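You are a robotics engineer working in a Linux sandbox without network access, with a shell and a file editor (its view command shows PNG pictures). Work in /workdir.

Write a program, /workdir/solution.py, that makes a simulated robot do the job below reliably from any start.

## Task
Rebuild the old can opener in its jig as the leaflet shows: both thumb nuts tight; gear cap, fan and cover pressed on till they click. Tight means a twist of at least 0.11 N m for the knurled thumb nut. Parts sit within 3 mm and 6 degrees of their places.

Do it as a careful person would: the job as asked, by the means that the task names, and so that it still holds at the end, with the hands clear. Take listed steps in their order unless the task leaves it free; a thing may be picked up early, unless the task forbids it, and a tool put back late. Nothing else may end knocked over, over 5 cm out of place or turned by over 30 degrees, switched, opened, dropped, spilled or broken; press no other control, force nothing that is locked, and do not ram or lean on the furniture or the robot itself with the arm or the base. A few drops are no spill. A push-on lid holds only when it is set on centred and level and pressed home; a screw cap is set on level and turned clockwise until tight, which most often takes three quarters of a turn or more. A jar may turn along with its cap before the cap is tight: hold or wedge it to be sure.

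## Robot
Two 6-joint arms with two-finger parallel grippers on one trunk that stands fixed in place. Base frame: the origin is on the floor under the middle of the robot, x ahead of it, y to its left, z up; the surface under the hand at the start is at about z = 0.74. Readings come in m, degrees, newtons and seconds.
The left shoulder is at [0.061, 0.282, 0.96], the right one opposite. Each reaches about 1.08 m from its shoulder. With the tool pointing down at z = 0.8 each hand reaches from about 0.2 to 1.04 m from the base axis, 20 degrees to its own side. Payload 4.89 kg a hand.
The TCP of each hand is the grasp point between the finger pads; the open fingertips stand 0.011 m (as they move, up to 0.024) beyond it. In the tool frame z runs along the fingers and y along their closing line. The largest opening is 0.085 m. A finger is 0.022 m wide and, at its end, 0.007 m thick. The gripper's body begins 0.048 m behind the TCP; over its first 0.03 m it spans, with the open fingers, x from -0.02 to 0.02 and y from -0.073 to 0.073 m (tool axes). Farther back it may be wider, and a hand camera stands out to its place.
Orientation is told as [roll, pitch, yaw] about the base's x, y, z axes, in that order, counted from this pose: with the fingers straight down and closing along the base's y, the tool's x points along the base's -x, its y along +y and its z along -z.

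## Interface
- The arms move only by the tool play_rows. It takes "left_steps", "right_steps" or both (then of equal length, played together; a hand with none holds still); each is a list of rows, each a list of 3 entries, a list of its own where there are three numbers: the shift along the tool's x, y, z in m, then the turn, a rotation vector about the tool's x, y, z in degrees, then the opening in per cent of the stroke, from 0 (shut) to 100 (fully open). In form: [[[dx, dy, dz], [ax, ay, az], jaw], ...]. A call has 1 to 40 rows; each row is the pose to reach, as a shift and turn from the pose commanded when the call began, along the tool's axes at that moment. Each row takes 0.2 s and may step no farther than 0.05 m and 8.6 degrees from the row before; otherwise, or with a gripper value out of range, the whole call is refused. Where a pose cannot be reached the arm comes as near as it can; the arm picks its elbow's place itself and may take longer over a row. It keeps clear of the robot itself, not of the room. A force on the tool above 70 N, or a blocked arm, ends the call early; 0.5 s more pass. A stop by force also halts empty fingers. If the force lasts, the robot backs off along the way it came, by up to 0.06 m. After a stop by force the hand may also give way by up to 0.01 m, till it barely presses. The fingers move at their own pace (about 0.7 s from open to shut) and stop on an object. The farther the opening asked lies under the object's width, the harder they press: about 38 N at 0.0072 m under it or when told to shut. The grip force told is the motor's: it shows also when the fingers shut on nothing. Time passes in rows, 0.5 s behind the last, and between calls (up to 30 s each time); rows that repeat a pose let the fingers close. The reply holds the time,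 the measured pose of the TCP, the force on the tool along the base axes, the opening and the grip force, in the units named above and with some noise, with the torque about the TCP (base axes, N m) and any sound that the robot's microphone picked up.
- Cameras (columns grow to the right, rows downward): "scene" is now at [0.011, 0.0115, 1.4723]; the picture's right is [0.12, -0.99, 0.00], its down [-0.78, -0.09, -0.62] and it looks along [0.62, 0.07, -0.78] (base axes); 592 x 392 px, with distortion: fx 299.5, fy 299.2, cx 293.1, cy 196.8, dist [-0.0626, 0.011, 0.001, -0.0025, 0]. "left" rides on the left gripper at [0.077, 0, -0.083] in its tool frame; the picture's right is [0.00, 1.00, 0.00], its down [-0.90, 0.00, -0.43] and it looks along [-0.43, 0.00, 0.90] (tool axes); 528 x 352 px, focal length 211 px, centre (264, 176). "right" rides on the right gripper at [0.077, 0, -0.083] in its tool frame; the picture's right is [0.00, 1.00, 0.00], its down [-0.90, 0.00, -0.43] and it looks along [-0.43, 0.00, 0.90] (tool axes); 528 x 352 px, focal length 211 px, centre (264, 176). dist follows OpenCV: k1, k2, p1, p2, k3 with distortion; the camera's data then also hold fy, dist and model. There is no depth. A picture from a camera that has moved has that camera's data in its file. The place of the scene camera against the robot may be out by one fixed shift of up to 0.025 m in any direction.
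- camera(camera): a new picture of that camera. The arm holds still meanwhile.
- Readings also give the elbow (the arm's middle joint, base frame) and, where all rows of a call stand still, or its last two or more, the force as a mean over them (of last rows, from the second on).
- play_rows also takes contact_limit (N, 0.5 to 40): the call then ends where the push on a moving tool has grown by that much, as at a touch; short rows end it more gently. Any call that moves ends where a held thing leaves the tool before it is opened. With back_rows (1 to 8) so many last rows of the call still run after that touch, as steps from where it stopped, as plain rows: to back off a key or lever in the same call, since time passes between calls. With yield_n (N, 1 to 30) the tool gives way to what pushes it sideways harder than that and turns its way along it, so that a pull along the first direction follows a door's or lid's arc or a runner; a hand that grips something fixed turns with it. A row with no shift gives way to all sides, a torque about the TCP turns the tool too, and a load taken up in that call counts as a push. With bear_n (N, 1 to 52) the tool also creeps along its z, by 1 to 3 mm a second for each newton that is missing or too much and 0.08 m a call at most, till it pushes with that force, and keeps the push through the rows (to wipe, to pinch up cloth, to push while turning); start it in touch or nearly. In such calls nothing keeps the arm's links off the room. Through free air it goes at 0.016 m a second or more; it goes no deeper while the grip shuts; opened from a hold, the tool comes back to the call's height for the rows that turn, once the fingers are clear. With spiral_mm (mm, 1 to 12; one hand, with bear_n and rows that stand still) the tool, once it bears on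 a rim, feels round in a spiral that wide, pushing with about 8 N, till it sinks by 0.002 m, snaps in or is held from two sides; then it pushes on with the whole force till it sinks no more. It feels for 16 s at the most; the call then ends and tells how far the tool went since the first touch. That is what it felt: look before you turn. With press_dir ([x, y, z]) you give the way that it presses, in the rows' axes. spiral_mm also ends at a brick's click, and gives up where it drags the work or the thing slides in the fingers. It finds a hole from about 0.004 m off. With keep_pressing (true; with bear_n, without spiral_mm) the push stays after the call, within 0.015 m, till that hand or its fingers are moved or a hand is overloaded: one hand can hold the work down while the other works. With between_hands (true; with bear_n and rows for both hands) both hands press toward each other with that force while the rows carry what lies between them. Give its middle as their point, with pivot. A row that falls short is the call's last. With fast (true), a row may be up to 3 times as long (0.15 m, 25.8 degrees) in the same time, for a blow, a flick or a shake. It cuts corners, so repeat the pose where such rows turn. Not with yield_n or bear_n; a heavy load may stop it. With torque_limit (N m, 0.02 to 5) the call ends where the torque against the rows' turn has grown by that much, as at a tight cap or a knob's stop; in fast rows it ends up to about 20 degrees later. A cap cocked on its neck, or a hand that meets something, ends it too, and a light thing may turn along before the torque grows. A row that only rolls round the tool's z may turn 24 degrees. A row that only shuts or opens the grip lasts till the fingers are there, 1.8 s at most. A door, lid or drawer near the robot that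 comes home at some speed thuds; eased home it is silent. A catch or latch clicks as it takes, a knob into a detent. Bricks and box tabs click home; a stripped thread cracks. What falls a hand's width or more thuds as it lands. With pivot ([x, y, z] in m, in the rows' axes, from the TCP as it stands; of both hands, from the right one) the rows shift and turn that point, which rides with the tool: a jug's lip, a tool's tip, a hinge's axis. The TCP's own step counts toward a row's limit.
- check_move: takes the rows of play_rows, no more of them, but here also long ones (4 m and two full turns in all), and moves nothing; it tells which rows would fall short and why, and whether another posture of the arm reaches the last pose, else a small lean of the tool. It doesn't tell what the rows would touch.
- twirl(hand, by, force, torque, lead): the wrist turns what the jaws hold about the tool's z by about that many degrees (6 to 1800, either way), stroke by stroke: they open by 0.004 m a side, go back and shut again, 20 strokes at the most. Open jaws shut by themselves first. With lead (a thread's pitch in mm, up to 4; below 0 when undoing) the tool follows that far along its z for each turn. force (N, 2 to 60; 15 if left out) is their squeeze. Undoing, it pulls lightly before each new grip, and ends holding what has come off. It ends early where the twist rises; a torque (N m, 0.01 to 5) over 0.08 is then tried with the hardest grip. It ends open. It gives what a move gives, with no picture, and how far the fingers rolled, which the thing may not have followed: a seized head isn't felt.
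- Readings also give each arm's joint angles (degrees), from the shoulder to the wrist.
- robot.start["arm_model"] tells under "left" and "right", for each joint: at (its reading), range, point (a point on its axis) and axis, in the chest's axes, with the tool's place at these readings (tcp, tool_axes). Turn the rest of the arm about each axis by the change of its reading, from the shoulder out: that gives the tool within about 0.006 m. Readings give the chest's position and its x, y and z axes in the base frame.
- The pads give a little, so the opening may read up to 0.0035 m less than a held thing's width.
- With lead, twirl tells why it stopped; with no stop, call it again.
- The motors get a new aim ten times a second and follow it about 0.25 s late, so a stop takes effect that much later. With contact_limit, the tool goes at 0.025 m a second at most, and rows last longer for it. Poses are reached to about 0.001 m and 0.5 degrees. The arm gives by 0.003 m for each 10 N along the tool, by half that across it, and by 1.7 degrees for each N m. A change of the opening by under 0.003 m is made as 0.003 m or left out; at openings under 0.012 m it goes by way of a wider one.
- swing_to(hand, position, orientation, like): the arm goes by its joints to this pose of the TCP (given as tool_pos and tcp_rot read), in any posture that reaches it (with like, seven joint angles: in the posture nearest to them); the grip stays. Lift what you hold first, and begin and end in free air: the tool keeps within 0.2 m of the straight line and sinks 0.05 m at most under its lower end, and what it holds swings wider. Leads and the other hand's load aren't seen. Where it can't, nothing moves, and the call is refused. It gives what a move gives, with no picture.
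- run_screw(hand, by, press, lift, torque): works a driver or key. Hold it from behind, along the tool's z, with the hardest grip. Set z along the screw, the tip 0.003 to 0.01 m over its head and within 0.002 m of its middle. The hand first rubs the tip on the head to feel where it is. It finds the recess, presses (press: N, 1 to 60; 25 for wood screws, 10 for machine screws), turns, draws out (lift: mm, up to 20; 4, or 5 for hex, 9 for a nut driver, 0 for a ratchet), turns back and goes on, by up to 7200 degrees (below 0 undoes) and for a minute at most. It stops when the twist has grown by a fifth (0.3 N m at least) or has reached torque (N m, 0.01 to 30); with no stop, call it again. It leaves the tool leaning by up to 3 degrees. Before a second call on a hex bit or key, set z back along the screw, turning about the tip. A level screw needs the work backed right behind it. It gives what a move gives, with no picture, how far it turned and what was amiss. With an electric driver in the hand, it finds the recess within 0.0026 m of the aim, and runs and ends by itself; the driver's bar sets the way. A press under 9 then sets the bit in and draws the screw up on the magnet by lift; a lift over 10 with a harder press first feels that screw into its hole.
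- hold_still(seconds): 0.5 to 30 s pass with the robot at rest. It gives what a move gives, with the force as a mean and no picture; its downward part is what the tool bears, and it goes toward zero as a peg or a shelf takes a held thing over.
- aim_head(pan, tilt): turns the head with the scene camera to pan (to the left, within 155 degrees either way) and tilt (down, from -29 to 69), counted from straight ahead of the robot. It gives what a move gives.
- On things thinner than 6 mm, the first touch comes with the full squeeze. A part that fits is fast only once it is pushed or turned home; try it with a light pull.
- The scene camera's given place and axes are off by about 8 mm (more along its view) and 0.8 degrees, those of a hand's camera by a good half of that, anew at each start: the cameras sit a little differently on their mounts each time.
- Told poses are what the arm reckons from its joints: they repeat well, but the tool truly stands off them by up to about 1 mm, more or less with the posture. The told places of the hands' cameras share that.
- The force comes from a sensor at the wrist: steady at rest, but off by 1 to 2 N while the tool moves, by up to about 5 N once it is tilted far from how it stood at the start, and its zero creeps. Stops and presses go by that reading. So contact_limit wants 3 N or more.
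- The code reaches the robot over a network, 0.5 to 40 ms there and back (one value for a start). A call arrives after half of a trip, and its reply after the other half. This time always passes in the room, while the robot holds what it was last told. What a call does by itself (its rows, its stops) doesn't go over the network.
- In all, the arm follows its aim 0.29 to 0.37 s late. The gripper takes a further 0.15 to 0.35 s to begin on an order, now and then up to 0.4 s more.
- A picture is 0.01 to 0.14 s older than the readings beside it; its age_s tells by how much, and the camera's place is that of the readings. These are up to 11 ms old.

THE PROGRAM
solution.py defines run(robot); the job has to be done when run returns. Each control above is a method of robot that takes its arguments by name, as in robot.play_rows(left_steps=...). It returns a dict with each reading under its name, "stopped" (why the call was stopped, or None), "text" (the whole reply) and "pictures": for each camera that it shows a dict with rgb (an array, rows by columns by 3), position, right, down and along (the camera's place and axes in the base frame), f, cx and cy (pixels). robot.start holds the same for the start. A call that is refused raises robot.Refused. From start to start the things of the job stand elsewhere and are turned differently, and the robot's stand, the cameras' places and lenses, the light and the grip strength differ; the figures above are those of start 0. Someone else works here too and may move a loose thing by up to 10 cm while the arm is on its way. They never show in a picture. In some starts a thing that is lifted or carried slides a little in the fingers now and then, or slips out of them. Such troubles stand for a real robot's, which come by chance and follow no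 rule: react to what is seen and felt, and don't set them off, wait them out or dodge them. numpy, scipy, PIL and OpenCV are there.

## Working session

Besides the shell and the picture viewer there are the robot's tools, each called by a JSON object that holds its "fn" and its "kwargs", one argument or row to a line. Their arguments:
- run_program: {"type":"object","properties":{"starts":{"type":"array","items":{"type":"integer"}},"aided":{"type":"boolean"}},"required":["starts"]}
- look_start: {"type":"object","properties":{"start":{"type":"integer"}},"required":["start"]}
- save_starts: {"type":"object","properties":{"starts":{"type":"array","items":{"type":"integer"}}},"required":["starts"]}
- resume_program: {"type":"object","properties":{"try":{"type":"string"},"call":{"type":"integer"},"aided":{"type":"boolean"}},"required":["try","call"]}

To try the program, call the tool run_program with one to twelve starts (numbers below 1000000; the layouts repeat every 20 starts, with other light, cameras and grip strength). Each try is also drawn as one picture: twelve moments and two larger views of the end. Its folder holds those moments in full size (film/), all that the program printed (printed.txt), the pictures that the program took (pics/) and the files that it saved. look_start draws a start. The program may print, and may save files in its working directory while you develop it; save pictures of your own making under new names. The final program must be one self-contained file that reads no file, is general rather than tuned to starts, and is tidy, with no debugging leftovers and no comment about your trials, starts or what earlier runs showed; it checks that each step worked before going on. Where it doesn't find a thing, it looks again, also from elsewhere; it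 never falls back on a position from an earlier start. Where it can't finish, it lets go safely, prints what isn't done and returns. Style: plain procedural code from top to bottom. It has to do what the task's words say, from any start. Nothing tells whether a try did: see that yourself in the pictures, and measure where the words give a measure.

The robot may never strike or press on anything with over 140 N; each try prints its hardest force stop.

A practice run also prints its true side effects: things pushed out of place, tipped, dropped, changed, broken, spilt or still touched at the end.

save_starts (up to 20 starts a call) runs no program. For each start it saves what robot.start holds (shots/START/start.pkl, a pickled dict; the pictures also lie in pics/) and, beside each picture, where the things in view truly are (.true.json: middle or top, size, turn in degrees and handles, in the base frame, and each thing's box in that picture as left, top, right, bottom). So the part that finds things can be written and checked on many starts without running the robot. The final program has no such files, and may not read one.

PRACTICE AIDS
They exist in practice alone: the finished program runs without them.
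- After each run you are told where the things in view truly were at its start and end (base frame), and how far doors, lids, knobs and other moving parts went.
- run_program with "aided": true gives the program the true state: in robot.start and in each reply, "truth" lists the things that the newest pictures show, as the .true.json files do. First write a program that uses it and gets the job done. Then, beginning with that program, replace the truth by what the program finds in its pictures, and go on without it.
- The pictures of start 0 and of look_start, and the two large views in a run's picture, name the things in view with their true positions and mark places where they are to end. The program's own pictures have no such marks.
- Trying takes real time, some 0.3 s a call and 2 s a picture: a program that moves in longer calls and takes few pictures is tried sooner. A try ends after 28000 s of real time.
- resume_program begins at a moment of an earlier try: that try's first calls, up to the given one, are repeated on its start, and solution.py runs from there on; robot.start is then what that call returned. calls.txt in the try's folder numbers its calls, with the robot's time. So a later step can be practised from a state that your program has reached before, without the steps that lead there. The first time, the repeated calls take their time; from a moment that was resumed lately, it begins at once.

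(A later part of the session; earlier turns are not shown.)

```bash
cd /workdir; cat src/40_arm.py src/50_eye.py src/55_cal.py
```

```text
# ---------------------------------------------------------------- arm

def note(hand, reply):
    """Keeps the readings of a reply."""
    name = hand["name"]
    T = np.eye(4)
    T[:3, :3] = Rotation.from_euler("xyz", reply[name + "_tcp_rot"], degrees=True).as_matrix()
    T[:3, 3] = np.array(reply[name + "_tool_pos"]) * 1000
    hand.update(pose=T @ DOWN, width=reply[name + "_width"] * 1000, force=np.array(reply[name + "_ft_force"]),
                squeeze=reply[name + "_grip_force"], stopped=reply["stopped"], text=reply["text"])


def new_hand(robot, name):
    hand = dict(robot=robot, name=name, side=1 if name == "left" else -1, jaw=STROKE)
    note(hand, robot.start)
    hand["mount"] = inv(hand["pose"]) @ camera_pose(robot.start["pictures"][name])
    return hand


def play(hand, rows, **options):
    """Plays poses that are given in the tool's present frame."""
    steps = [[(T[:3, 3] / 1000).tolist(), turn_of(T).tolist(), hand["jaw"] / STROKE * 100] for T in rows]
    note(hand, hand["robot"].play_rows(**{hand["name"] + "_steps": steps}, **options))


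def line(A, B, step, turn_step=8.0):
    """Even steps from pose A to pose B."""
    turn = turn_of(inv(A) @ B)
    n = max(1, math.ceil(np.linalg.norm(B[:3, 3] - A[:3, 3]) / step), math.ceil(np.linalg.norm(turn) / turn_step))
    rows = [A @ shifted([0, 0, 0], turn * k / n) for k in range(1, n + 1)]
    for k, T in enumerate(rows, 1):
        T[:3, 3] += (B[:3, 3] - A[:3, 3]) * k / n
    return rows


def go(hand, *targets, step=40.0, rest=2, **options):
    """Goes straight through the target poses and rests at the last; False if something stopped the arm."""
    rows = [hand["pose"]]
    for target in targets:
        rows += line(rows[-1], target, step)
    rows = rows[1:] + [rows[-1]] * rest
    start = hand["pose"]
    for k in range(0, len(rows), 40):
        play(hand, [inv(start) @ T for T in rows[k:k + 40]], **options)
        if hand["stopped"]:
            return False
        start = rows[min(k + 39, len(rows) - 1)]
    return True


def set_jaw(hand, width):
    hand["jaw"] = float(np.clip(width, 0, STROKE))
    play(hand, [np.eye(4)] * 2)


def tool(x, y, z, yaw=0.0):
    return pose(x, y, z, yaw) @ DOWN


# ---------------------------------------------------------------- pictures

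def camera_pose(picture):
    T = np.eye(4)
    T[:3, :3] = Rotation.from_matrix(np.stack([picture[k] for k in ("right", "down", "along")], 1)).as_matrix()
    T[:3, 3] = np.array(picture["position"]) * 1000
    return T


def make_view(picture, T, tool_pose=None, width=STROKE):
    return dict(T=T, tool=tool_pose, width=width, rgb=picture["rgb"], dist=picture.get("dist"),
                f=np.array([picture["f"], picture.get("fy", picture["f"])]),
                centre=np.array([picture["cx"], picture["cy"]]) - 0.5,
                image=cv2.GaussianBlur(picture["rgb"].astype(np.float32), (0, 0), 0.6))


def look(hand):
    picture = hand["robot"].camera(camera=hand["name"])["pictures"][hand["name"]]
    return make_view(picture, hand["pose"] @ hand["mount"], hand["pose"], hand["width"])


def pixels(view, points):
    """Where points of the base frame lie in a picture."""
    p = apply(inv(view["T"]), points)
    q = p[..., :2] / np.maximum(p[..., 2:], 1.0)
    if view["dist"] is not None:
        k1, k2, p1, p2, _ = view["dist"]
        r2 = (q ** 2).sum(-1, keepdims=True)
        q = q * (1 + k1 * r2 + k2 * r2 ** 2 + 2 * (q @ [p2, p1])[..., None]) + r2 * [p2, p1]
    return q * view["f"] + view["centre"]


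def in_sight(view, points, margin=1.0):
    """Which points lie inside the picture and are not behind the gripper."""
    uv = pixels(view, points)
    seen = (uv > 2).all(-1) & (uv < np.array(view["rgb"].shape[1::-1]) - 3).all(-1)
    if view["tool"] is not None and margin is not None:
        p = apply(inv(view["tool"]), points)
        eye = apply(inv(view["tool"]), view["T"][:3, 3])
        for x in (11 + margin, -11 - margin):
            t = np.minimum((eye[0] - x) / np.maximum(eye[0] - p[..., 0], 1e-6), 1.0)
            q = eye + (p - eye) * t[..., None]
            beside = (abs(q[..., 1]) > view["width"] / 2 - margin) & (q[..., 2] < tip_depth(view["width"]) + margin)
            seen &= ~((q[..., 0] < 11.01 + margin) & (beside | (q[..., 2] < -42)))
    return seen


def sample(image, uv):
    flat = uv.reshape(-1, 2).astype(np.float32)
    grid = np.resize(flat, (len(flat) // 1000 + 1, 1000, 2)) if len(flat) else np.zeros((1, 1000, 2), np.float32)
    out = cv2.remap(image, grid[..., 0], grid[..., 1], cv2.INTER_CUBIC, borderMode=cv2.BORDER_REPLICATE)
    return out.reshape(-1, *image.shape[2:])[:len(flat)].reshape(*uv.shape[:-1], *image.shape[2:])


def visible_edges(view, model, T, step=2.0, margin=1.0):
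    """The model's edge points in sight, with their pixels and the edges' normals in the picture."""
    eye = apply(inv(T), view["T"][:3, 3])
    points, ways = edge_points(model, eye, step)
    world = apply(T, points)
    uv = pixels(view, world)
    along = pixels(view, apply(T, points + 0.1 * ways)) - uv
    length = np.linalg.norm(along, axis=1)
    keep = in_sight(view, world, margin) & ~hidden(model, points, eye)
    for thing in view.get("screens", ()):
        back = inv(thing["T"])
        keep &= ~hidden(thing["model"], apply(back, world), apply(back, view["T"][:3, 3]), -1.0)
    keep &= length * np.linalg.norm(eye - points, axis=1) > 0.02 * view["f"][0]
    return points[keep], uv[keep], along[keep, ::-1] * [-1, 1] / length[keep, None]


def match_edges(view, model, T, reach, step=2.0, margin=1.0):
    """For each edge point, the picture's edge within reach pixels across it, and a weight for its contrast."""
    points, uv, normal = visible_edges(view, model, T, step, margin)
    s = np.arange(-reach - 1, reach + 1.01, 0.25)
    across = uv[:, None] + normal[:, None] * s[:, None]
    profile = sum(sample(view["image"], across + k * normal[:, None, ::-1] * [1, -1]) for k in (-1, 0, 1)) / 3
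    slope, s = np.linalg.norm(profile[:, 4:] - profile[:, :-4], axis=2), s[3:-3]
    left, middle, right = slope[:, :-2], slope[:, 1:-1], slope[:, 2:]
    merit = np.sqrt(middle) * (middle >= left) * (middle > right) * np.exp(-0.5 * (s / (0.6 * reach)) ** 2)
    best = np.arange(len(uv)), merit.argmax(1)
    a, b, c = left[best], middle[best], right[best]
    offset = s[best[1]] + 0.25 * np.clip((a - c) / (2 * (a - 2 * b + c) - 1e-9), -0.5, 0.5)
    return points, uv + normal * offset[:, None], normal, np.clip((b - 5) / 25, 0, 1) * (merit[best] > 0)


def misfit(view, T, matches):
    points, found, normal, _ = matches
    return ((pixels(view, apply(T, points)) - found) * normal).sum(1)


def fit(views, model, T, free, reaches=(3, 2, 1.5, 1.2), step=2.0):
    """Moves pose T till the model's edges lie on those of the pictures.

    free tells by how much each of the shifts and turns along T's own axes may be off; 0 holds it fixed.
    """
    free = np.array(free, float)
    axes = np.diag(free)[free > 0]
    x = np.zeros(len(axes))

    def at(x):
        return T @ shifted(*np.split(x @ axes, 2))

    for reach in reaches:
        matches = [match_edges(view, model, at(x), reach, step) for view in views]
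        contrast = np.concatenate([m[3] for m in matches])

        def errors(x):
            return np.concatenate([misfit(view, at(x), m) for view, m in zip(views, matches)])

        for _ in range(3):
            r = errors(x)
            J = np.stack([errors(x + 1e-3 * e) - r for e in np.eye(len(x))], 1) * 1e3
            w = contrast / (1 + (r / (0.35 * reach)) ** 2)
            x = x - np.linalg.solve(J.T @ (J * w[:, None]) + np.eye(len(x)), J.T @ (w * r) + x)
    return at(x)


def seek(view, model, T, span, pitch, yaws=(0,), step=3.0):
    """The pose within span of T, on T's level, at which the model's edges meet the most contrast."""
    image = cv2.GaussianBlur(np.sqrt(view["image"]), (0, 0), 0.8)
    gx, gy = (cv2.Sobel(image, cv2.CV_32F, k, 1 - k, scale=0.125) for k in (1, 0))
    tensor = np.stack([(gx * gx).sum(2), 2 * (gx * gy).sum(2), (gy * gy).sum(2)], -1)
    tensor /= tensor[..., :1] + tensor[..., 2:] + 0.04
    line_of_shifts = np.arange(-span, span + 0.01, pitch)
    shifts = np.stack(np.meshgrid(line_of_shifts, line_of_shifts, [0.0]), -1).reshape(-1, 3)
    best_score, best = -1.0, T
    for yaw in yaws:
        turned = T @ pose(yaw=yaw)
        points, _, n = visible_edges(view, model, turned, step)
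        if len(points) < 8:
            continue
        uv = np.rint(pixels(view, apply(turned, points) + shifts[:, None])).astype(int)
        met = tensor[np.clip(uv[..., 1], 0, tensor.shape[0] - 1), np.clip(uv[..., 0], 0, tensor.shape[1] - 1)]
        scores = np.einsum("spk,pk->s", met, np.c_[n[:, 0] ** 2 - 0.3, n.prod(1), n[:, 1] ** 2 - 0.3]) / len(points)
        if scores.max() > best_score:
            best_score, best = scores.max(), shifted(shifts[scores.argmax()]) @ turned
    return best, best_score / 0.7


def calibrate(hand, views, housing):
    """Finds how the hand's camera truly sits, and the housing's pose, from several pictures of the housing."""
    scale = np.array([4, 4, 4, 0.5, 0.5, 0.5, 10, 10, 3.0])
    x = np.zeros(9)

    def at(x):
        v = x * scale
        for view in views:
            view["T"] = view["tool"] @ hand["mount"] @ shifted(v[:3], v[3:6])
        return housing @ pose(v[6], v[7], 0, v[8])

    def errors(x):
        T = at(x)
        return np.concatenate([misfit(view, T, m) for view, m in zip(views, matches)])

    for span, reach in ((12, 1.5), (3, 1.5), (0, 1.5), (0, 1.2)):
        T = at(x)
        matches = []
        for view in views:
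            own = T
            if span:
                ray = (view["T"][:3, 3] - T[:3, 3]) / (view["T"][2, 3] - T[2, 3])
                tries = [seek(view, HOUSING, shifted(ray * dz) @ T, span, span / 8, step=5)
                         for dz in np.linspace(-1.25, 1.25, 11) * span]
                own = fit([view], HOUSING, max(tries, key=lambda t: t[1])[0], (2, 2, 2, 1, 1, 1), (2.5, 2, 1.5))
            matches.append(match_edges(view, HOUSING, own, reach))
        contrast = np.concatenate([m[3] for m in matches])
        for k in range(4):
            r = errors(x)
            J = np.stack([errors(x + 1e-3 * e) - r for e in np.eye(9)], 1) * 1e3
            w = contrast / (1 + (r / (0.35 * reach + span / (k + 1) ** 2)) ** 2)
            x = x - np.linalg.solve(J.T @ (J * w[:, None]) + np.eye(9), J.T @ (w * r) + x)
    found, residual = at(x), float(np.median(abs(errors(x)[contrast > 0.3])))
    hand["mount"] = inv(views[0]["tool"]) @ views[0]["T"]
    return found, residual
```

```bash
cd /workdir; cat dev/util.py dev/e2.py dev/r1.py
```

```text
import pickle, os
np.set_printoptions(precision=2,suppress=True,linewidth=160)
LOG=[]; TAG=['']; TRUTH={}
def spy(robot):
    for k in ('left','right'): robot.start['pictures'].setdefault(k,dict(right=[1,0,0],down=[0,1,0],along=[0,0,1],position=[0,0,0]))
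    class P:
        start=robot.start; Refused=robot.Refused; n=0; last=robot.start
        def __getattr__(s,k):
            f=getattr(robot,k)
            def g(**kw):
                r=f(**kw); s.n+=1
                if k not in('camera','check_move'): s.last=r
                if r.get('truth'): TRUTH['last']=r['truth']
                return r
            return g
    return P()
_look=look
def look(hand):
    v=_look(hand); LOG.append(dict({k:x for k,x in v.items() if k!='image'},tag=TAG[0],hand=hand['name'],n=hand['robot'].n,truth=TRUTH.pop('last',None))); return v
def dump(): pickle.dump(LOG,open('log.pkl','wb'))
import builtins
OUT=open('out.txt','w')
def print(*a): builtins.print(*a,file=OUT,flush=True)
def say(hand,txt,H=np.eye(4)):
    r=hand['robot'].last; extra={k:v for k,v in r.items() if k not in ('pictures','truth','text','stopped','clock','stops so far') and not k.startswith(('left','right','chest','head'))}
    print(f"#{hand['robot'].n} {txt} p",apply(inv(H),hand['pose'][:3,3]),'F',hand['force'],'w %.1f g %.0f'%(hand['width'],hand['squeeze']),hand['stopped'] or '',extra or '')
M0=np.eye(4); M0[:3,:3]=Rotation.from_matrix(np.array([[0,1,0],[-.9,0,-.43],[-.43,0,.9]]).T).as_matrix(); M0[:3,3]=[77,0,-83]
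START=0
# kind: width, fingertip height, round, x offset
GRIP=dict(bush=(18,8.5,1,0),shaft=(8,24,1,0),pin=(6,24,1,0),gear=(15,9.7,1,0),cap=(16,2,1,0),idler=(14,18.3,1,0),rotor=(8,60,1,0),spacer=(12,11,1,0),
  stator=(76,3,0,8),bridge=(76,1.5,0,0),nut=(18,3,1,0),fan=(38,1.5,1,0),switch=(28,12,0,7),weight=(76,20,0,0),cover=(26,80,0,0))
NAMES={'bronze bush':'bush','thick drive shaft':'shaft','thin idler pin':'pin','large drive gear':'gear','red idler gear':'idler','motor rotor':'rotor','brass spacer':'spacer','motor stator':'stator','bearing bridge':'bridge','micro switch block':'switch','iron foot weight':'weight','gear retaining cap':'cap','knurled thumb nut':'nut','blue cooling fan':'fan','can opener cover':'cover'}
# kind, x,y,z seat, yaw, z of entry
PLAN=[('bush',0,72,17,0,24.2),('bush',0,0,17,0,24.2),('shaft',0,72,16,0,32),('pin',0,33,16,0,31.7),('gear',0,72,32,0,61),('cap',0,72,54,0,61),('idler',0,33,31.7,0,63),('rotor',0,0,16,0,32),
 ('spacer',30,0,41,0,96),('spacer',-30,0,41,0,96),('stator',0,0,54,-90,96),('bridge',0,0,74,-90,100),('nut',30,0,82,0,96),('nut',-30,0,82,0,96),('fan',0,0,93,0,101),('switch',0,-70,16,-90,24.7),('weight',0,-96.8,16,-90,26.8),('cover',0,0,30,90,37)]
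JIG=[box(80,145,0,14,'w'),box(56,118,0,37,'c'),box(60,8,0,60,'c',y=127),box(40,55,0,105,'s')]
LEAF=[box(12,200,0,20*(k+1),'w',x=216+12+10.2*k,y=-162) for k in range(13)]
def top_of(kind): return max(s['z1'] for s in SHAPES[kind])
def settle(hand,target,H=np.eye(4)):
    for k in range(3):
        miss=target[:3,3]-hand['pose'][:3,3]; tilt=turn_of(inv(hand['pose'])@target)
        if abs(miss[:2]).max()<0.55 and abs(tilt).max()<0.35: break
        T=target.copy(); T[:3,3]=hand['pose'][:3,3]+np.round(miss); go(hand,T)
def travel(hand,T,z=TABLE+170):
    A=hand['pose'].copy(); B=T.copy(); A[2,3]=max(A[2,3],z); B[2,3]=max(B[2,3],z)
    ya,yb=yaw_of(A),yaw_of(B); M=tool(*(A[:3,3]+B[:3,3])/2,(ya+yb)/2)
    return go(hand,A,M,B,T,step=45,rest=1)
def pick(hand,th,yaw,others):
    kind=th['kind']; w,low,rnd,dx=GRIP[kind]; model=SHAPES[kind]; T=th['T']
    def grasp(T):
        y=yaw if rnd else yaw_of(T)+180*round((yaw-yaw_of(T))/180)
        return tool(*apply(T,[dx,0,low+tip_depth(w)]),y)
    G=grasp(T); up=top_of(kind)-low+18
    hand['jaw']=STROKE
    hand['jaw']=min(STROKE,w+12); F=shifted([0,0,max(up,40)])@G@shifted([-45,0,0])
    while gap(apply(F,gripper_points(hand['jaw'])),others)<10: F[2,3]+=10
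    travel(hand,F); TAG[0]=('far',kind); v1=look(hand)
    T,sc=seek(v1,model,T,3,0.5,(0,) if rnd else (-2,0,2)); T=fit([v1],model,T,(2,2,0,0,0,0 if rnd else 2)); T1=T
    go(hand,shifted([0,0,F[2,3]-G[2,3]])@grasp(T),shifted([0,0,up])@grasp(T)); TAG[0]=('near',kind); v2=look(hand)
    T=fit([v1,v2],model,T,(2,2,2,0,0,0 if rnd else 2))
    print(kind,'score %.2f'%sc,'vs truth',T1[:3,3]-th['T'][:3,3],T[:3,3]-th['T'][:3,3],round(yaw_of(T)-yaw_of(th['T']),1))
    if seek(v2,model,T,0,1)[1]<0.35:
        print('MOVED'); go(hand,shifted([0,0,60])@hand['pose']); look(hand); t=min([t for t in LOG[-1]['truth'] if NAMES.get(t['name'])==kind],key=lambda t:np.linalg.norm(np.array(t['centre'])*1000-T[:3,3]))
        th['T']=pose(t['centre'][0]*1000,t['centre'][1]*1000,TABLE,t['yaw'])@pose(-17.5*(kind=='stator')); return pick(hand,th,yaw,others)
    G=grasp(T); 
    go(hand,G,step=4,contact_limit=5); say(hand,'down',T)
    set_jaw(hand,max(0,w-10)); say(hand,'shut',T); G=hand['pose']; held=inv(G)@T
    TAG[0]=('held0',kind); v=look(hand); h0=inv(v['tool'])@fit([v],model,v['tool']@held,(1,1,0,0,0,0 if rnd else 1))
    go(hand,shifted([0,0,25])@G,step=5); say(hand,'lifted',T)
    TAG[0]=('held1',kind,held); v=look(hand); h1=inv(v['tool'])@fit([v],model,v['tool']@held,(1,1,0,0,0,0 if rnd else 1))
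    print('   held',held[:3,3],h0[:3,3],h1[:3,3])
    held[1,3]=0 if rnd else h1[1,3]
    if not rnd: held=h1
    return held
def over(hand,H,step,held):
    kind,x,y,z,yaw,entry=step; rnd=GRIP[kind][2]
    def tool_for(H,zz):
        if rnd:
            T=tool(0,0,0,yaw_of(H)); T[:3,3]=apply(H,[x,y,zz])-apply(T,held[:3,3]); return T
        T=H@pose(x,y,zz,yaw)@inv(held)
        if kind!='stator' and kind!='switch' and abs(yaw_of(T))>95: T=H@pose(x,y,zz,yaw+180)@inv(held)
        return T
    travel(hand,tool_for(H,entry+(25 if kind!='cover' else 75)),tool_for(H,125)[2,3]); TAG[0]=('over',kind,held); v=look(hand)
    if hand['stopped']: say(hand,'STOP in travel'); print(txt(hand)); return
    h=inv(v['tool'])@fit([v],SHAPES[kind],v['tool']@held,(1,1,1,0,2,0 if rnd else 1)); sc=seek(v,SHAPES[kind],v['tool']@held,0,1)[1]
    if kind=='cover': H2=H
    else: H2=housing(dict(v,screens=[dict(T=v['tool']@held,model=SHAPES[kind])]),H)
    print('   housing',(inv(H)@H2)[:3,3],round(yaw_of(inv(H)@H2),2),'held',h[:3,3]-held[:3,3],turn_of(inv(held)@h),'score %.2f w %.1f'%(sc,hand['width']))
    H=hand['H']=H2
    go(hand,tool_for(H,entry+25),tool_for(H,entry+3),step=10); settle(hand,tool_for(H,entry+3))
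    return tool_for
PLACED=[]
def housing(v,H):
    model=HOUSING+[s for i in PLACED for s in placed(i)]
    return fit([v],model,seek(v,model,H,4,0.5,(-1,0,1),4)[0],(1,1,0,0,0,1),(2,1.5,1.2))
def placed(i):
    kind,x,y,z,yaw,_=PLAN[i]; z={'spacer':34}.get(kind,z); T=pose(x,y,z,yaw); out=[]
    for s in SHAPES[kind]:
        p=apply(T,[s['x'],s['y'],0]); a,b=(s['b'],s['a']) if yaw%180 else (s['a'],s['b'])
        out.append(dict(s,x=p[0],y=p[1],z0=s['z0']+z,z1=s['z1']+z,a=a,b=b))
    return out
def foot(hand,H,held): return apply(inv(H)@hand['pose'],held[:3,3])
def sink(hand,H,held,z,step=1.0,**kw):
    d=foot(hand,H,held)[2]-z; ds=[0]
    while ds[-1]<d: ds.append(min(d,ds[-1]+(4 if 7<ds[-1]<d-11 else 1.2)))
    play(hand,[shifted(hand['pose'][2,:3]*-x) for x in ds[1:]+ds[-1:]],**kw); r=hand['robot'].last
    print(f"#{hand['robot'].n}  sink to {z}: foot",foot(hand,H,held),'F',hand['force'],'w %.1f'%hand['width'],hand['stopped'] or '',[l for l in hand['text'].split('\n') if not l.startswith(('left','right','chest','head','clock','stopped','stops so'))])
def leave(hand,H,kind):
    set_jaw(hand,GRIP[kind][0]+4); say(hand,'open',H); T=hand['pose'].copy(); T[2,3]=TABLE+160; go(hand,hand['pose']@shifted([0,0,-15]),step=4,rest=0); go(hand,T,step=20)
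    set_jaw(hand,STROKE); go(hand,hand['pose']@shifted([-20,0,0])); TAG[0]=('done',kind); v=look(hand)
    if kind!='cover': hand['H']=housing(v,H)
    print('   truth',[(np.array(t['centre'])*1000-H[:3,3],t['foot_top_z'],t['yaw'],t['tilt']) for t in LOG[-1]['truth'] or [] if NAMES.get(t['name'])==kind])
def setup(robot,resume=None):
    L,R=new_hand(robot,'left'),new_hand(robot,'right'); START=int(os.getcwd().split('start')[-1])
    C=pickle.load(open('/workdir/cals_tool.pkl','rb'))[START]
    for h in (L,R): h['mount']=M0@C[h['name']][0]; h['H']=C[h['name']][1]
    things=pickle.load(open('/workdir/things.pkl','rb'))[START]; i=0
    if resume:
        S=pickle.load(open(resume,'rb')); things=S['things']; i=S['i']; L['jaw'],R['jaw']=S['jaws']; robot.n=S['n']; L['held']=R['held']=S.get('held')
    return L,R,things,i
def save(robot,L,R,things,i,held=None):
    pickle.dump(dict(things=things,i=i,jaws=(L['jaw'],R['jaw']),n=robot.n,held=held),open(f'state_{robot.n}.pkl','wb')); print('== state',robot.n,i,PLAN[i][0] if i<18 else '')
def fetch(L,R,things,i):
    kind=PLAN[i][0]; th=[t for t in things if t['kind']==kind and not t.get('used')][0]; th['used']=True
    H=L['H']; hand,other=(L,R) if th['T'][1,3]>H[1,3]+30 else (R,L)
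    P=tool(480,H[1,3]+330*other['side'],TABLE+280)
    if np.linalg.norm(other['pose'][:3,3]-P[:3,3])>20: travel(other,P)
    w,low,rnd,dx=GRIP[kind]; others=[dict(t,model=SHAPES[t['kind']]) for t in things if not t.get('used')]+[dict(T=H,model=JIG+LEAF)]
    P=gripper_points(min(85,w+12)); yaws=np.arange(-140,141,10) if rnd else [y for y in wrap(yaw_of(th['T'])+np.array([0,180])) if abs(y)<155]
    yaw=max(yaws,key=lambda y:min(15,gap(apply(tool(*apply(th['T'],[dx,0,low+tip_depth(w)]),y),P),others))-abs(y)/30)
    if kind=='switch' and abs(wrap(yaw-yaw_of(th['T'])))>90: th['T']=th['T']@pose(yaw=180)
    return hand,pick(hand,th,yaw,others)
def txt(hand): return [l.replace('; the commanded pose is now the measured one','') for l in hand['text'].split('\n') if not l.startswith(('left','right','chest','head','stops so')) or 'moment' in l and l.startswith(hand['name'])]

def mom(hand): return hand['robot'].last[hand['name']+'_moment'][2]
def screw(hand,H,x):
    def at(yaw): return tool(*apply(H,[x,0,86+tip_depth(20)]),yaw_of(H)+yaw)
    def roll(yaw,step,**kw):
        rows=line(hand['pose'],at(yaw),50,step); play(hand,[inv(hand['pose'])@T for T in rows+rows[-1:]],**kw)
    def spin(a,step,**kw):
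        n=math.ceil(abs(a)/step); play(hand,[shifted([0,0,0],[0,0,a*min(k,n)/n]) for k in range(1,n+2)],**kw)
    set_jaw(hand,23); go(hand,at(0)); settle(hand,at(0))
    def strokes(n):
        y=yaw_of(inv(H)@hand['pose']); rows=[]; now=0
        def row(a,w): rows.append([[0,0,0],[0,0,float(a)],w/STROKE*100])
        for k in range(n):
            for a in np.linspace(now,y-58,4)[1:]: row(a,23)
            row(y-58,23); row(y-58,14)
            for a in np.linspace(y-58,y+58,4)[1:]: row(a,14)
            row(y+58,14); row(y+58,23); now=y+58
        note(hand,hand['robot'].play_rows(**{hand['name']+'_steps':rows},fast=True)); hand['jaw']=23
    t0=hand['robot'].last['clock']
    for k in range(7):
        strokes(4 if k<4 else 2); st=hand['stopped']
        if st: print('  strokes',st)
        if k<4: continue
        spin(yaw_of(inv(H)@hand['pose'])-45,22); set_jaw(hand,0); m0=mom(hand); ms=[]
        for j in range(9):
            spin(10,10); ms.append(round(mom(hand)-m0,2))
            if ms[-1]>=0.15 or j==1 and ms[-1]<0.04: break
        print('  tighten',k,m0,ms,txt(hand)[2:],hand['robot'].last['clock']-t0)
        if max(ms)>=0.15: break
        set_jaw(hand,23)
def rest(robot,L,R,things,i0,i1=18):
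    PLACED.extend(range(i0))
    for i in range(i0,i1):
        save(robot,L,R,things,i); kind,x,y,z,yaw,entry=PLAN[i]
        hand,held=fetch(L,R,things,i)
        if hand['width']<GRIP[kind][0]-4 or hand['stopped']: print('LOST at lift',hand['stopped']); lost(hand,kind); return
        over(hand,hand['H'],PLAN[i],held); H=hand['H']; save(robot,L,R,things,i,held)
        if hand['width']<GRIP[kind][0]-4 or hand['stopped']: print('LOST on way'); lost(hand,kind); return
        rests={'nut':86,'cap':55.3,'fan':94,'cover':31.5}.get(kind,z)
        for k in range(3):
            if k==2:
                play(hand,[np.eye(4)]*3,bear_n=8,spiral_mm=3); print('  SPIRAL',txt(hand)[2:],foot(hand,H,held),hand['force'])
            else: sink(hand,H,held,rests-3*(kind!='spacer'),contact_limit=4)
            if foot(hand,H,held)[2]<rests+2: break
        else: print('JAMMED'); return
        if kind=='nut': screw(hand,H,x)
        if kind in('fan','cover','cap'):
            for f in (10,20,30,40):
                play(hand,[np.eye(4)]*6,bear_n=f); print('  press',f,txt(hand)[2:],foot(hand,H,held),hand['force'])
                if robot.last.get('heard'): break
        PLACED.append(i); leave(hand,H,kind)
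def lost(hand,kind):
    T=hand['pose'].copy(); T[2,3]=TABLE+220; hand['jaw']=STROKE; go(hand,T); TAG[0]=('lost',kind); look(hand); print([t for t in LOG[-1]['truth'] or [] if NAMES.get(t['name'])==kind])
def run(robot):
    robot=spy(robot); L,R,things,i=setup(robot)
    try: rest(robot,L,R,things,i)
    finally: dump()
```

```bash
cd /workdir; cat show.sh; sh show.sh 018_start4 170; echo ------; sh show.sh 018_start16 170; cat dl.py; cat dev/collect.py
```

```text
sed 's/the force on the tool changed by as much as was asked; the commanded pose now lies on the row.s line, as far along as the tool got/TOUCH/g; s/; the commanded pose is now the measured one//; s/array//g' runs/$1*/out.txt | cut -c1-${2:-260}
== state 0 0 bush
bush score 0.97 vs truth [-0.95 -0.88  0.  ] [-0.85 -0.9  -0.02] 0.0
#6 down p [ 0.23 -0.23 32.72] F [-0.2  0.7  0.3] w 29.9 g 0  
#7 shut p [ 0.23 -0.23 33.02] F [-0.3  0.   0.8] w 18.0 g 34  
#9 lifted p [ 0.21 -0.33 57.72] F [ 0.2  0.3 -0.3] w 18.0 g 34  
   held [ 0.25  0.2  33.02] [ 0.12 -0.41 33.02] [ 0.08 -0.59 33.02]
   housing [-0.03  0.34  0.  ] 0.05 held [-0.32  0.1  -0.08] [ 0.   -0.59 -0.  ] score 0.57 w 18.0
== state 13 0 bush
#14  sink to 14: foot [ 0.09 72.28 16.97] F [0.1 0.2 0.8] w 18.0 stopped in row 12 (left hand): TOUCH []
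#15 open p [ 0.28 72.22 50.  ] F [-0.2  0.   0.6] w 21.6 g 0  
   truth [(([ 0.47, 72.42, 24.  ]), [0.757, 0.772], 7.0, 0), (([ 62.47, 301.42,   7.  ]), [0.74, 0.755], 30.0, 0)]
== state 20 1 bush
bush score 0.95 vs truth [-0.34 -0.35  0.  ] [-0.01 -0.29 -0.75] 0.0
#25 down p [ 0.04 -0.15 32.25] F [-0.5 -0.4  0.7] w 29.9 g 0  
#26 shut p [-0.05 -0.1  32.45] F [-0.4 -0.2  0.9] w 18.0 g 36  
#28 lifted p [ 0.32 -0.66 57.35] F [ 0.1 -0.1  0.9] w 18.0 g 36  
   held [ 0.12  0.06 32.45] [-0.11 -0.15 32.45] [-0.01 -0.16 32.45]
   housing [-0.01 -0.34  0.  ] -0.01 held [-0.08  0.09 -0.08] [ 0.   -0.65 -0.  ] score 0.41 w 18.0
== state 33 1 bush
#34  sink to 14: foot [ 0.47 -0.08 16.15] F [ 0.5 -0.1  0.9] w 18.0 stopped in row 12 (left hand): TOUCH []
#35 open p [ 0.64 -0.02 48.5 ] F [0.4 0.3 0.3] w 22.0 g 0  
   truth [(([ 0.64, 72.78, 24.  ]), [0.757, 0.772], 7.0, 0), (([ 0.64, -0.22, 24.  ]), [0.757, 0.772], 30.0, 0)]
== state 40 2 shaft
shaft score 0.73 vs truth [ 0.15 -1.54  0.  ] [-0.19 -0.8  -1.69] 0.0
#45 down p [ 0.31 -0.5  48.59] F [ 0.2 -0.3  0.8] w 20.5 g 0  
#46 shut p [ 0.31 -0.5  48.49] F [0.3 0.6 0.7] w 7.9 g 41  
#48 lifted p [ 0.11 -0.61 73.79] F [-0.1 -0.5 -0.5] w 7.9 g 41  
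   held [-0.2   0.47 48.49] [-0.47  0.35 48.49] [-0.84  0.42 48.49]
   housing [0.22 0.66 0.  ] 0.03 held [-0.45 -0.1  -0.3 ] [-0.   -0.06 -0.  ] score 0.32 w 7.9
== state 52 2 shaft
#53  sink to 13: foot [ 0.19 71.39 14.51] F [ 0.4 -0.2  1. ] w 7.9 stopped in row 15 (left hand): TOUCH []
#54 open p [-0.01 71.57 63.  ] F [ 0.4 -0.4  0.6] w 11.5 g 0  
   truth [(([-0.6 , 71.17, 38.  ]), [0.756, 0.8], -52.0, 0)]
== state 59 3 pin
pin score 0.81 vs truth [-0.97 -0.29  0.  ] [-1.1  -0.07  0.54] 0.0
#64 down p [ 0.12  0.2  48.16] F [-0.5 -0.2  1. ] w 17.6 g 0  
#65 shut p [ 0.12  0.2  48.16] F [-0.6  0.1  0.8] w 6.1 g 39  
#67 lifted p [-0.28  0.29 73.66] F [-0.3 -0.2 -0.6] w 6.1 g 39  
   held [-0.14 -0.21 48.16] [ 0.   -0.02 48.17] [-0.2   0.19 48.17]
#70 STOP in travel p [659.3  57.3 913.7] F [0.3 0.2 0.2] w 0.0 g 33 stopped in row 9 (left hand): the held thing left the tool {'heard': 'thud', 'stopped in row 9 (left h
['clock: 98.6', 'left_moment: [-0.05, 0.03, -0.02]', 'heard: thud', 'stopped in row 9 (left hand): the held thing left the tool']
== state 70 3 pin
LOST on way
[{'name': 'thin idler pin', 'centre': [0.656, 0.179, 0.763], 'size': [0.006, 0.006, 0.046], 'yaw': 8.0, 'tilt': 90, 'foot_top_z': [0.759, 0.767]}]
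------
== state 0 0 bush
bush score 0.93 vs truth [ 0.49 -0.2   0.  ] [ 0.66 -0.29 -0.81] 0.0
#6 down p [-0.74  0.01 32.41] F [ 0.1 -0.3  0. ] w 29.6 g 0  
#7 shut p [-0.74  0.01 32.31] F [ 0.3 -0.4  0. ] w 17.5 g 28  
#9 lifted p [-0.64 -0.03 57.21] F [ 0.4 -0.7 -0.6] w 17.5 g 28  
   held [-0.64 -0.23 32.31] [-0.39 -0.19 32.31] [-0.38 -0.17 32.31]
   housing [-0.51  0.41  0.  ] 0.02 held [-0.12 -0.09  0.28] [-0.   -0.75  0.  ] score 0.59 w 17.5
== state 13 0 bush
#14  sink to 14: foot [ 0.06 71.92 22.19] F [ 0.4 -0.5  0.6] w 17.5 stopped in row 7 (left hand): TOUCH []
#15  sink to 14: foot [-0.14 71.72 16.29] F [-0.2 -0.6  1.4] w 17.5 stopped in row 8 (left hand): TOUCH []
#16 open p [-0.78 71.83 48.6 ] F [-0.5 -0.2  1.1] w 21.5 g 0  
   truth [(([-0.47, 71.73, 24.  ]), [0.757, 0.772], -17.0, 0), (([-139.47,  344.73,    7.  ]), [0.74, 0.755], 168.0, 0)]
== state 21 1 bush
bush score 0.96 vs truth [-0.45 -0.26  0.  ] [-0.26 -0.17 -0.39] 0.0
#26 down p [-0.1  -0.29 32.59] F [ 0.7 -0.8  0.2] w 30.0 g 0  
#27 shut p [-0.   -0.27 32.59] F [ 0.6 -0.7  0.6] w 17.5 g 26  
#29 lifted p [ 0.08 -0.15 57.59] F [-0.3 -1.1  0. ] w 17.5 g 26  
   held [ 0.06 -0.49 32.59] [ 0.04  0.09 32.59] [ 0.05 -0.03 32.59]
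#32 STOP in travel p [487.4 350.5 897.9] F [ 0.2 -0.1  0.3] w 8.2 g 0 stopped in row 5 (left hand): the held thing left the tool {'stopped in row 5 (left hand)': 'the hel
['clock: 45.4', 'left_moment: [0.01, 0.04, 0.0]', 'stopped in row 5 (left hand): the held thing left the tool']
== state 32 1 bush
LOST on way
[{'name': 'bronze bush', 'centre': [0.609, 0.122, 0.764], 'size': [0.018, 0.018, 0.015], 'yaw': -17.0, 'tilt': 0, 'foot_top_z': [0.757, 0.772]}, {'name': 'bronze bush', '
import os
os.environ['OMP_NUM_THREADS']='1';os.environ['OPENBLAS_NUM_THREADS']='1'
from core import *
import pickle,glob,json,re,sys,time
np.set_printoptions(precision=2,suppress=True,linewidth=160)
def log(s): return pickle.load(open(glob.glob(f'runs/00[78]_start{s}/log.pkl')[0],'rb'))
def printed(s): return open(glob.glob(f'runs/00[78]_start{s}/printed.txt')[0]).read()
def grid(ims,n,fn):
    ims=list(ims)
    while len(ims)%n: ims.append(ims[0]*0)
    cv2.imwrite(fn,np.vstack([np.hstack(ims[i:i+n]) for i in range(0,len(ims),n)])[:,:,::-1])
def overlay(v,items,k=4,box=None,step=2.0,margin=1.0,centre=None):
    im=cv2.resize(v['rgb'],None,fx=k,fy=k,interpolation=cv2.INTER_CUBIC); U=[np.zeros((0,2))]
    for model,T in items:
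        uv=visible_edges(v,model,T,step,margin)[1]; U.append(uv)
        for a in uv: cv2.circle(im,tuple(((a+.5)*k*16-8).astype(int)),16,(255,0,255),-1,cv2.LINE_AA,4)
    uv=np.vstack(U)
    if box is not None:
        c=(uv.min(0)+uv.max(0))/2*k if len(uv) else np.zeros(2)
        if centre is not None: c=pixels(v,centre)*k
        im=cv2.getRectSubPix(im,box,tuple(map(float,c)))
    return np.ascontiguousarray(im[::-1,::-1])
M0=np.eye(4); M0[:3,:3]=Rotation.from_matrix(np.array([[0,1,0],[-.9,0,-.43],[-.43,0,.9]]).T).as_matrix(); M0[:3,3]=[77,0,-83]
def cals(): return pickle.load(open('cals_tool.pkl','rb'))
def views(s,C=None):
    C=C or cals(); out=[]
    for e in log(s):
        v=make_view(e['pic'],e['tool']@M0@C[s][e['hand']][0],e['tool'],e['width']); v['hand']=e['hand']; v['tag']=e['tag']; v['truth']=e['truth']; out.append(v)
    return out
def truth(s):
    D={}
    L=[t for f in glob.glob(f'shots/{s}/pics/*.true.json') for t in json.load(open(f))['things']]
    for e in log(s): L+=e['truth'] or []
    out=[]
    for t in L:
        if 'centre' not in t: continue
        if not any(o['name']==t['name'] and np.linalg.norm(np.subtract(o['centre'],t['centre']))<.004 for o in out): out.append(t)
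    return out
def crop(v,P,half,size=300):
    u,w=pixels(v,np.array(P,float)); d=apply(inv(v['T']),P)[2]; half=half*v['f'][0]/d; k=size/(2*half)
    return cv2.warpAffine(v['rgb'],np.array([[-1/k,0,u+half],[0,-1/k,w+half]]),(size,size),flags=cv2.INTER_CUBIC|cv2.WARP_INVERSE_MAP)
def shots004():
    C=cals(); out=[]
    for p in pickle.load(open('runs/004_start0/shots.pkl','rb')):
        if p['cam']=='scene': continue
        v=make_view(p,camera_pose(p)@C[0][p['cam']][0],camera_pose(p)@inv(M0)); out.append(v)
    return out
def nearest(V,P,n):
    P=np.array(P,float)
    W=[v for v in V if apply(inv(v['T']),P)[2]>20 and in_sight(v,P[None],8)[0]]
    return sorted(W,key=lambda v:np.linalg.norm(v['T'][:3,3]-P))[:n]
from scipy.spatial import cKDTree
def dims(cases,make,par,free=None,pfree=(3,3,0,0,0,0),reaches=(3,2.5,2,1.5,1.5,1.2,1.2),step=2.0):
    """cases: list of [views,T]"""
    par=dict(par); free=free or list(par); ax=np.eye(6)[np.array(pfree)>0]
    for reach in reaches:
        S=np.eye(len(free))/4; g=np.zeros(len(free)); m0=make(par); pert=[make({**par,k:par[k]+1e-3}) for k in free]; R=[]
        for c in cases:
            V=c[0]; c[1]=T=fit(V,m0,c[1],pfree,(reach,),step); Js=[];rs=[];ws=[]
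            for v in V:
                M=match_edges(v,m0,T,reach,step)
                if not len(M[0]): continue
                eye=apply(inv(T),v['T'][:3,3]); P=edge_points(m0,eye,step)[0]; idx=cKDTree(P).query(M[0])[1]; r=misfit(v,T,M)
                cols=[]
                for m in pert:
                    Q=edge_points(m,eye,step)[0]
                    cols.append((misfit(v,T,(Q[idx],)+M[1:])-r)*1e3 if len(Q)==len(P) else 0*r)
                cols+=[(misfit(v,T@shifted(*np.split(e*1e-3,2)),M)-r)*1e3 for e in ax]
                Js.append(np.stack(cols,1)); rs.append(r); ws.append(M[3]/(1+(r/(.35*reach))**2)); R.append(r[M[3]>.3])
            if not Js: continue
            J=np.vstack(Js); r=np.concatenate(rs); w=np.concatenate(ws); A=J.T@(J*w[:,None]); b=J.T@(w*r); n=len(free)
            K=A[:n,n:]@inv(A[n:,n:]+np.eye(len(ax))*.1); S+=A[:n,:n]-K@A[n:,:n]; g+=b[:n]-K@b[n:]
        d=-np.linalg.solve(S,g)
        for k,x in zip(free,d): par[k]+=x
    sd=np.sqrt(np.diag(inv(S)))
    print('res %.2f'%np.median(abs(np.concatenate(R))),' '.join(f'{k}={par[k]:.2f}'+('?' if s>.2 else '') for k,s in zip(free,sd)))
    return par
def tpose(t,off=0):
    return pose(t['centre'][0]*1000,t['centre'][1]*1000,TABLE,t['yaw'])@pose(off)
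def rlog(d):
    L=pickle.load(open(glob.glob(f'runs/{d}*/log.pkl')[0],'rb'))
    for v in L: v['image']=cv2.GaussianBlur(v['rgb'].astype('f4'),(0,0),.6)
    return L
import pickle
LOG=[]
def snap(hand,tag):
    r=hand['robot'].camera(camera=hand['name']); p=r['pictures'][hand['name']]
    LOG.append(dict(pic=p,tag=tag,hand=hand['name'],tool=hand['pose'],width=hand['width'],truth=r.get('truth')))
    return make_view(p,hand['camera_fix'],hand['pose'],hand['width'])
def guess_housing(view):
    x,y=np.meshgrid(np.arange(450,900,4.),np.arange(-300,400,4.),indexing='ij')
    top=sample(view['image'],pixels(view,np.stack([x,y,0*x+TABLE+30],-1)))
    cream=top[...,0]+top[...,1]-1.3*top[...,2]
    k=np.full((35,67),-1.,np.float32); k[4:-4,5:-5]=1; k[k>0]/=(k>0).sum(); k[k<0]/=(k<0).sum()
    sc=cv2.filter2D(cream,-1,k)*(x<800)*(y<250)
    i=np.unravel_index(sc.argmax(),sc.shape); return pose(x[i],y[i],TABLE)
def run(robot):
    L,R=new_hand(robot,'left'),new_hand(robot,'right')
    H=guess_housing(make_view(robot.start['pictures']['scene'])); print(H[:3,3])
    for hand,other in ((R,L),(L,R)):
        x,y=H[:2,3]
        go(other,tool(480,y+330*other['side'],TABLE+280))
        go(hand,tool(x+20,y,TABLE+170)); v=snap(hand,'cal')
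        H,s=seek(v,HOUSING,H,64,2,(-4,-2,0,2,4),6); H=fit([v],HOUSING,H,(9,9,0,0,0,3)); print(H[:3,3],yaw_of(H),s)
        x,y=H[:2,3]
        for dx,dy,z,yaw in ((35,0,125,0),(25,35,135,60),(25,-35,135,-60)):
            go(hand,tool(x+dx,y+dy,TABLE+z,yaw)); snap(hand,'cal')
        go(hand,tool(x,y,TABLE+200))
        for dx,dy in ((120,100),(120,300),(-40,300),(-40,100),(-200,100),(-200,300)):
            go(hand,tool(x+dx,y+dy*hand['side'],TABLE+200)); snap(hand,'survey')
    pickle.dump(LOG,open('log.pkl','wb'))
```

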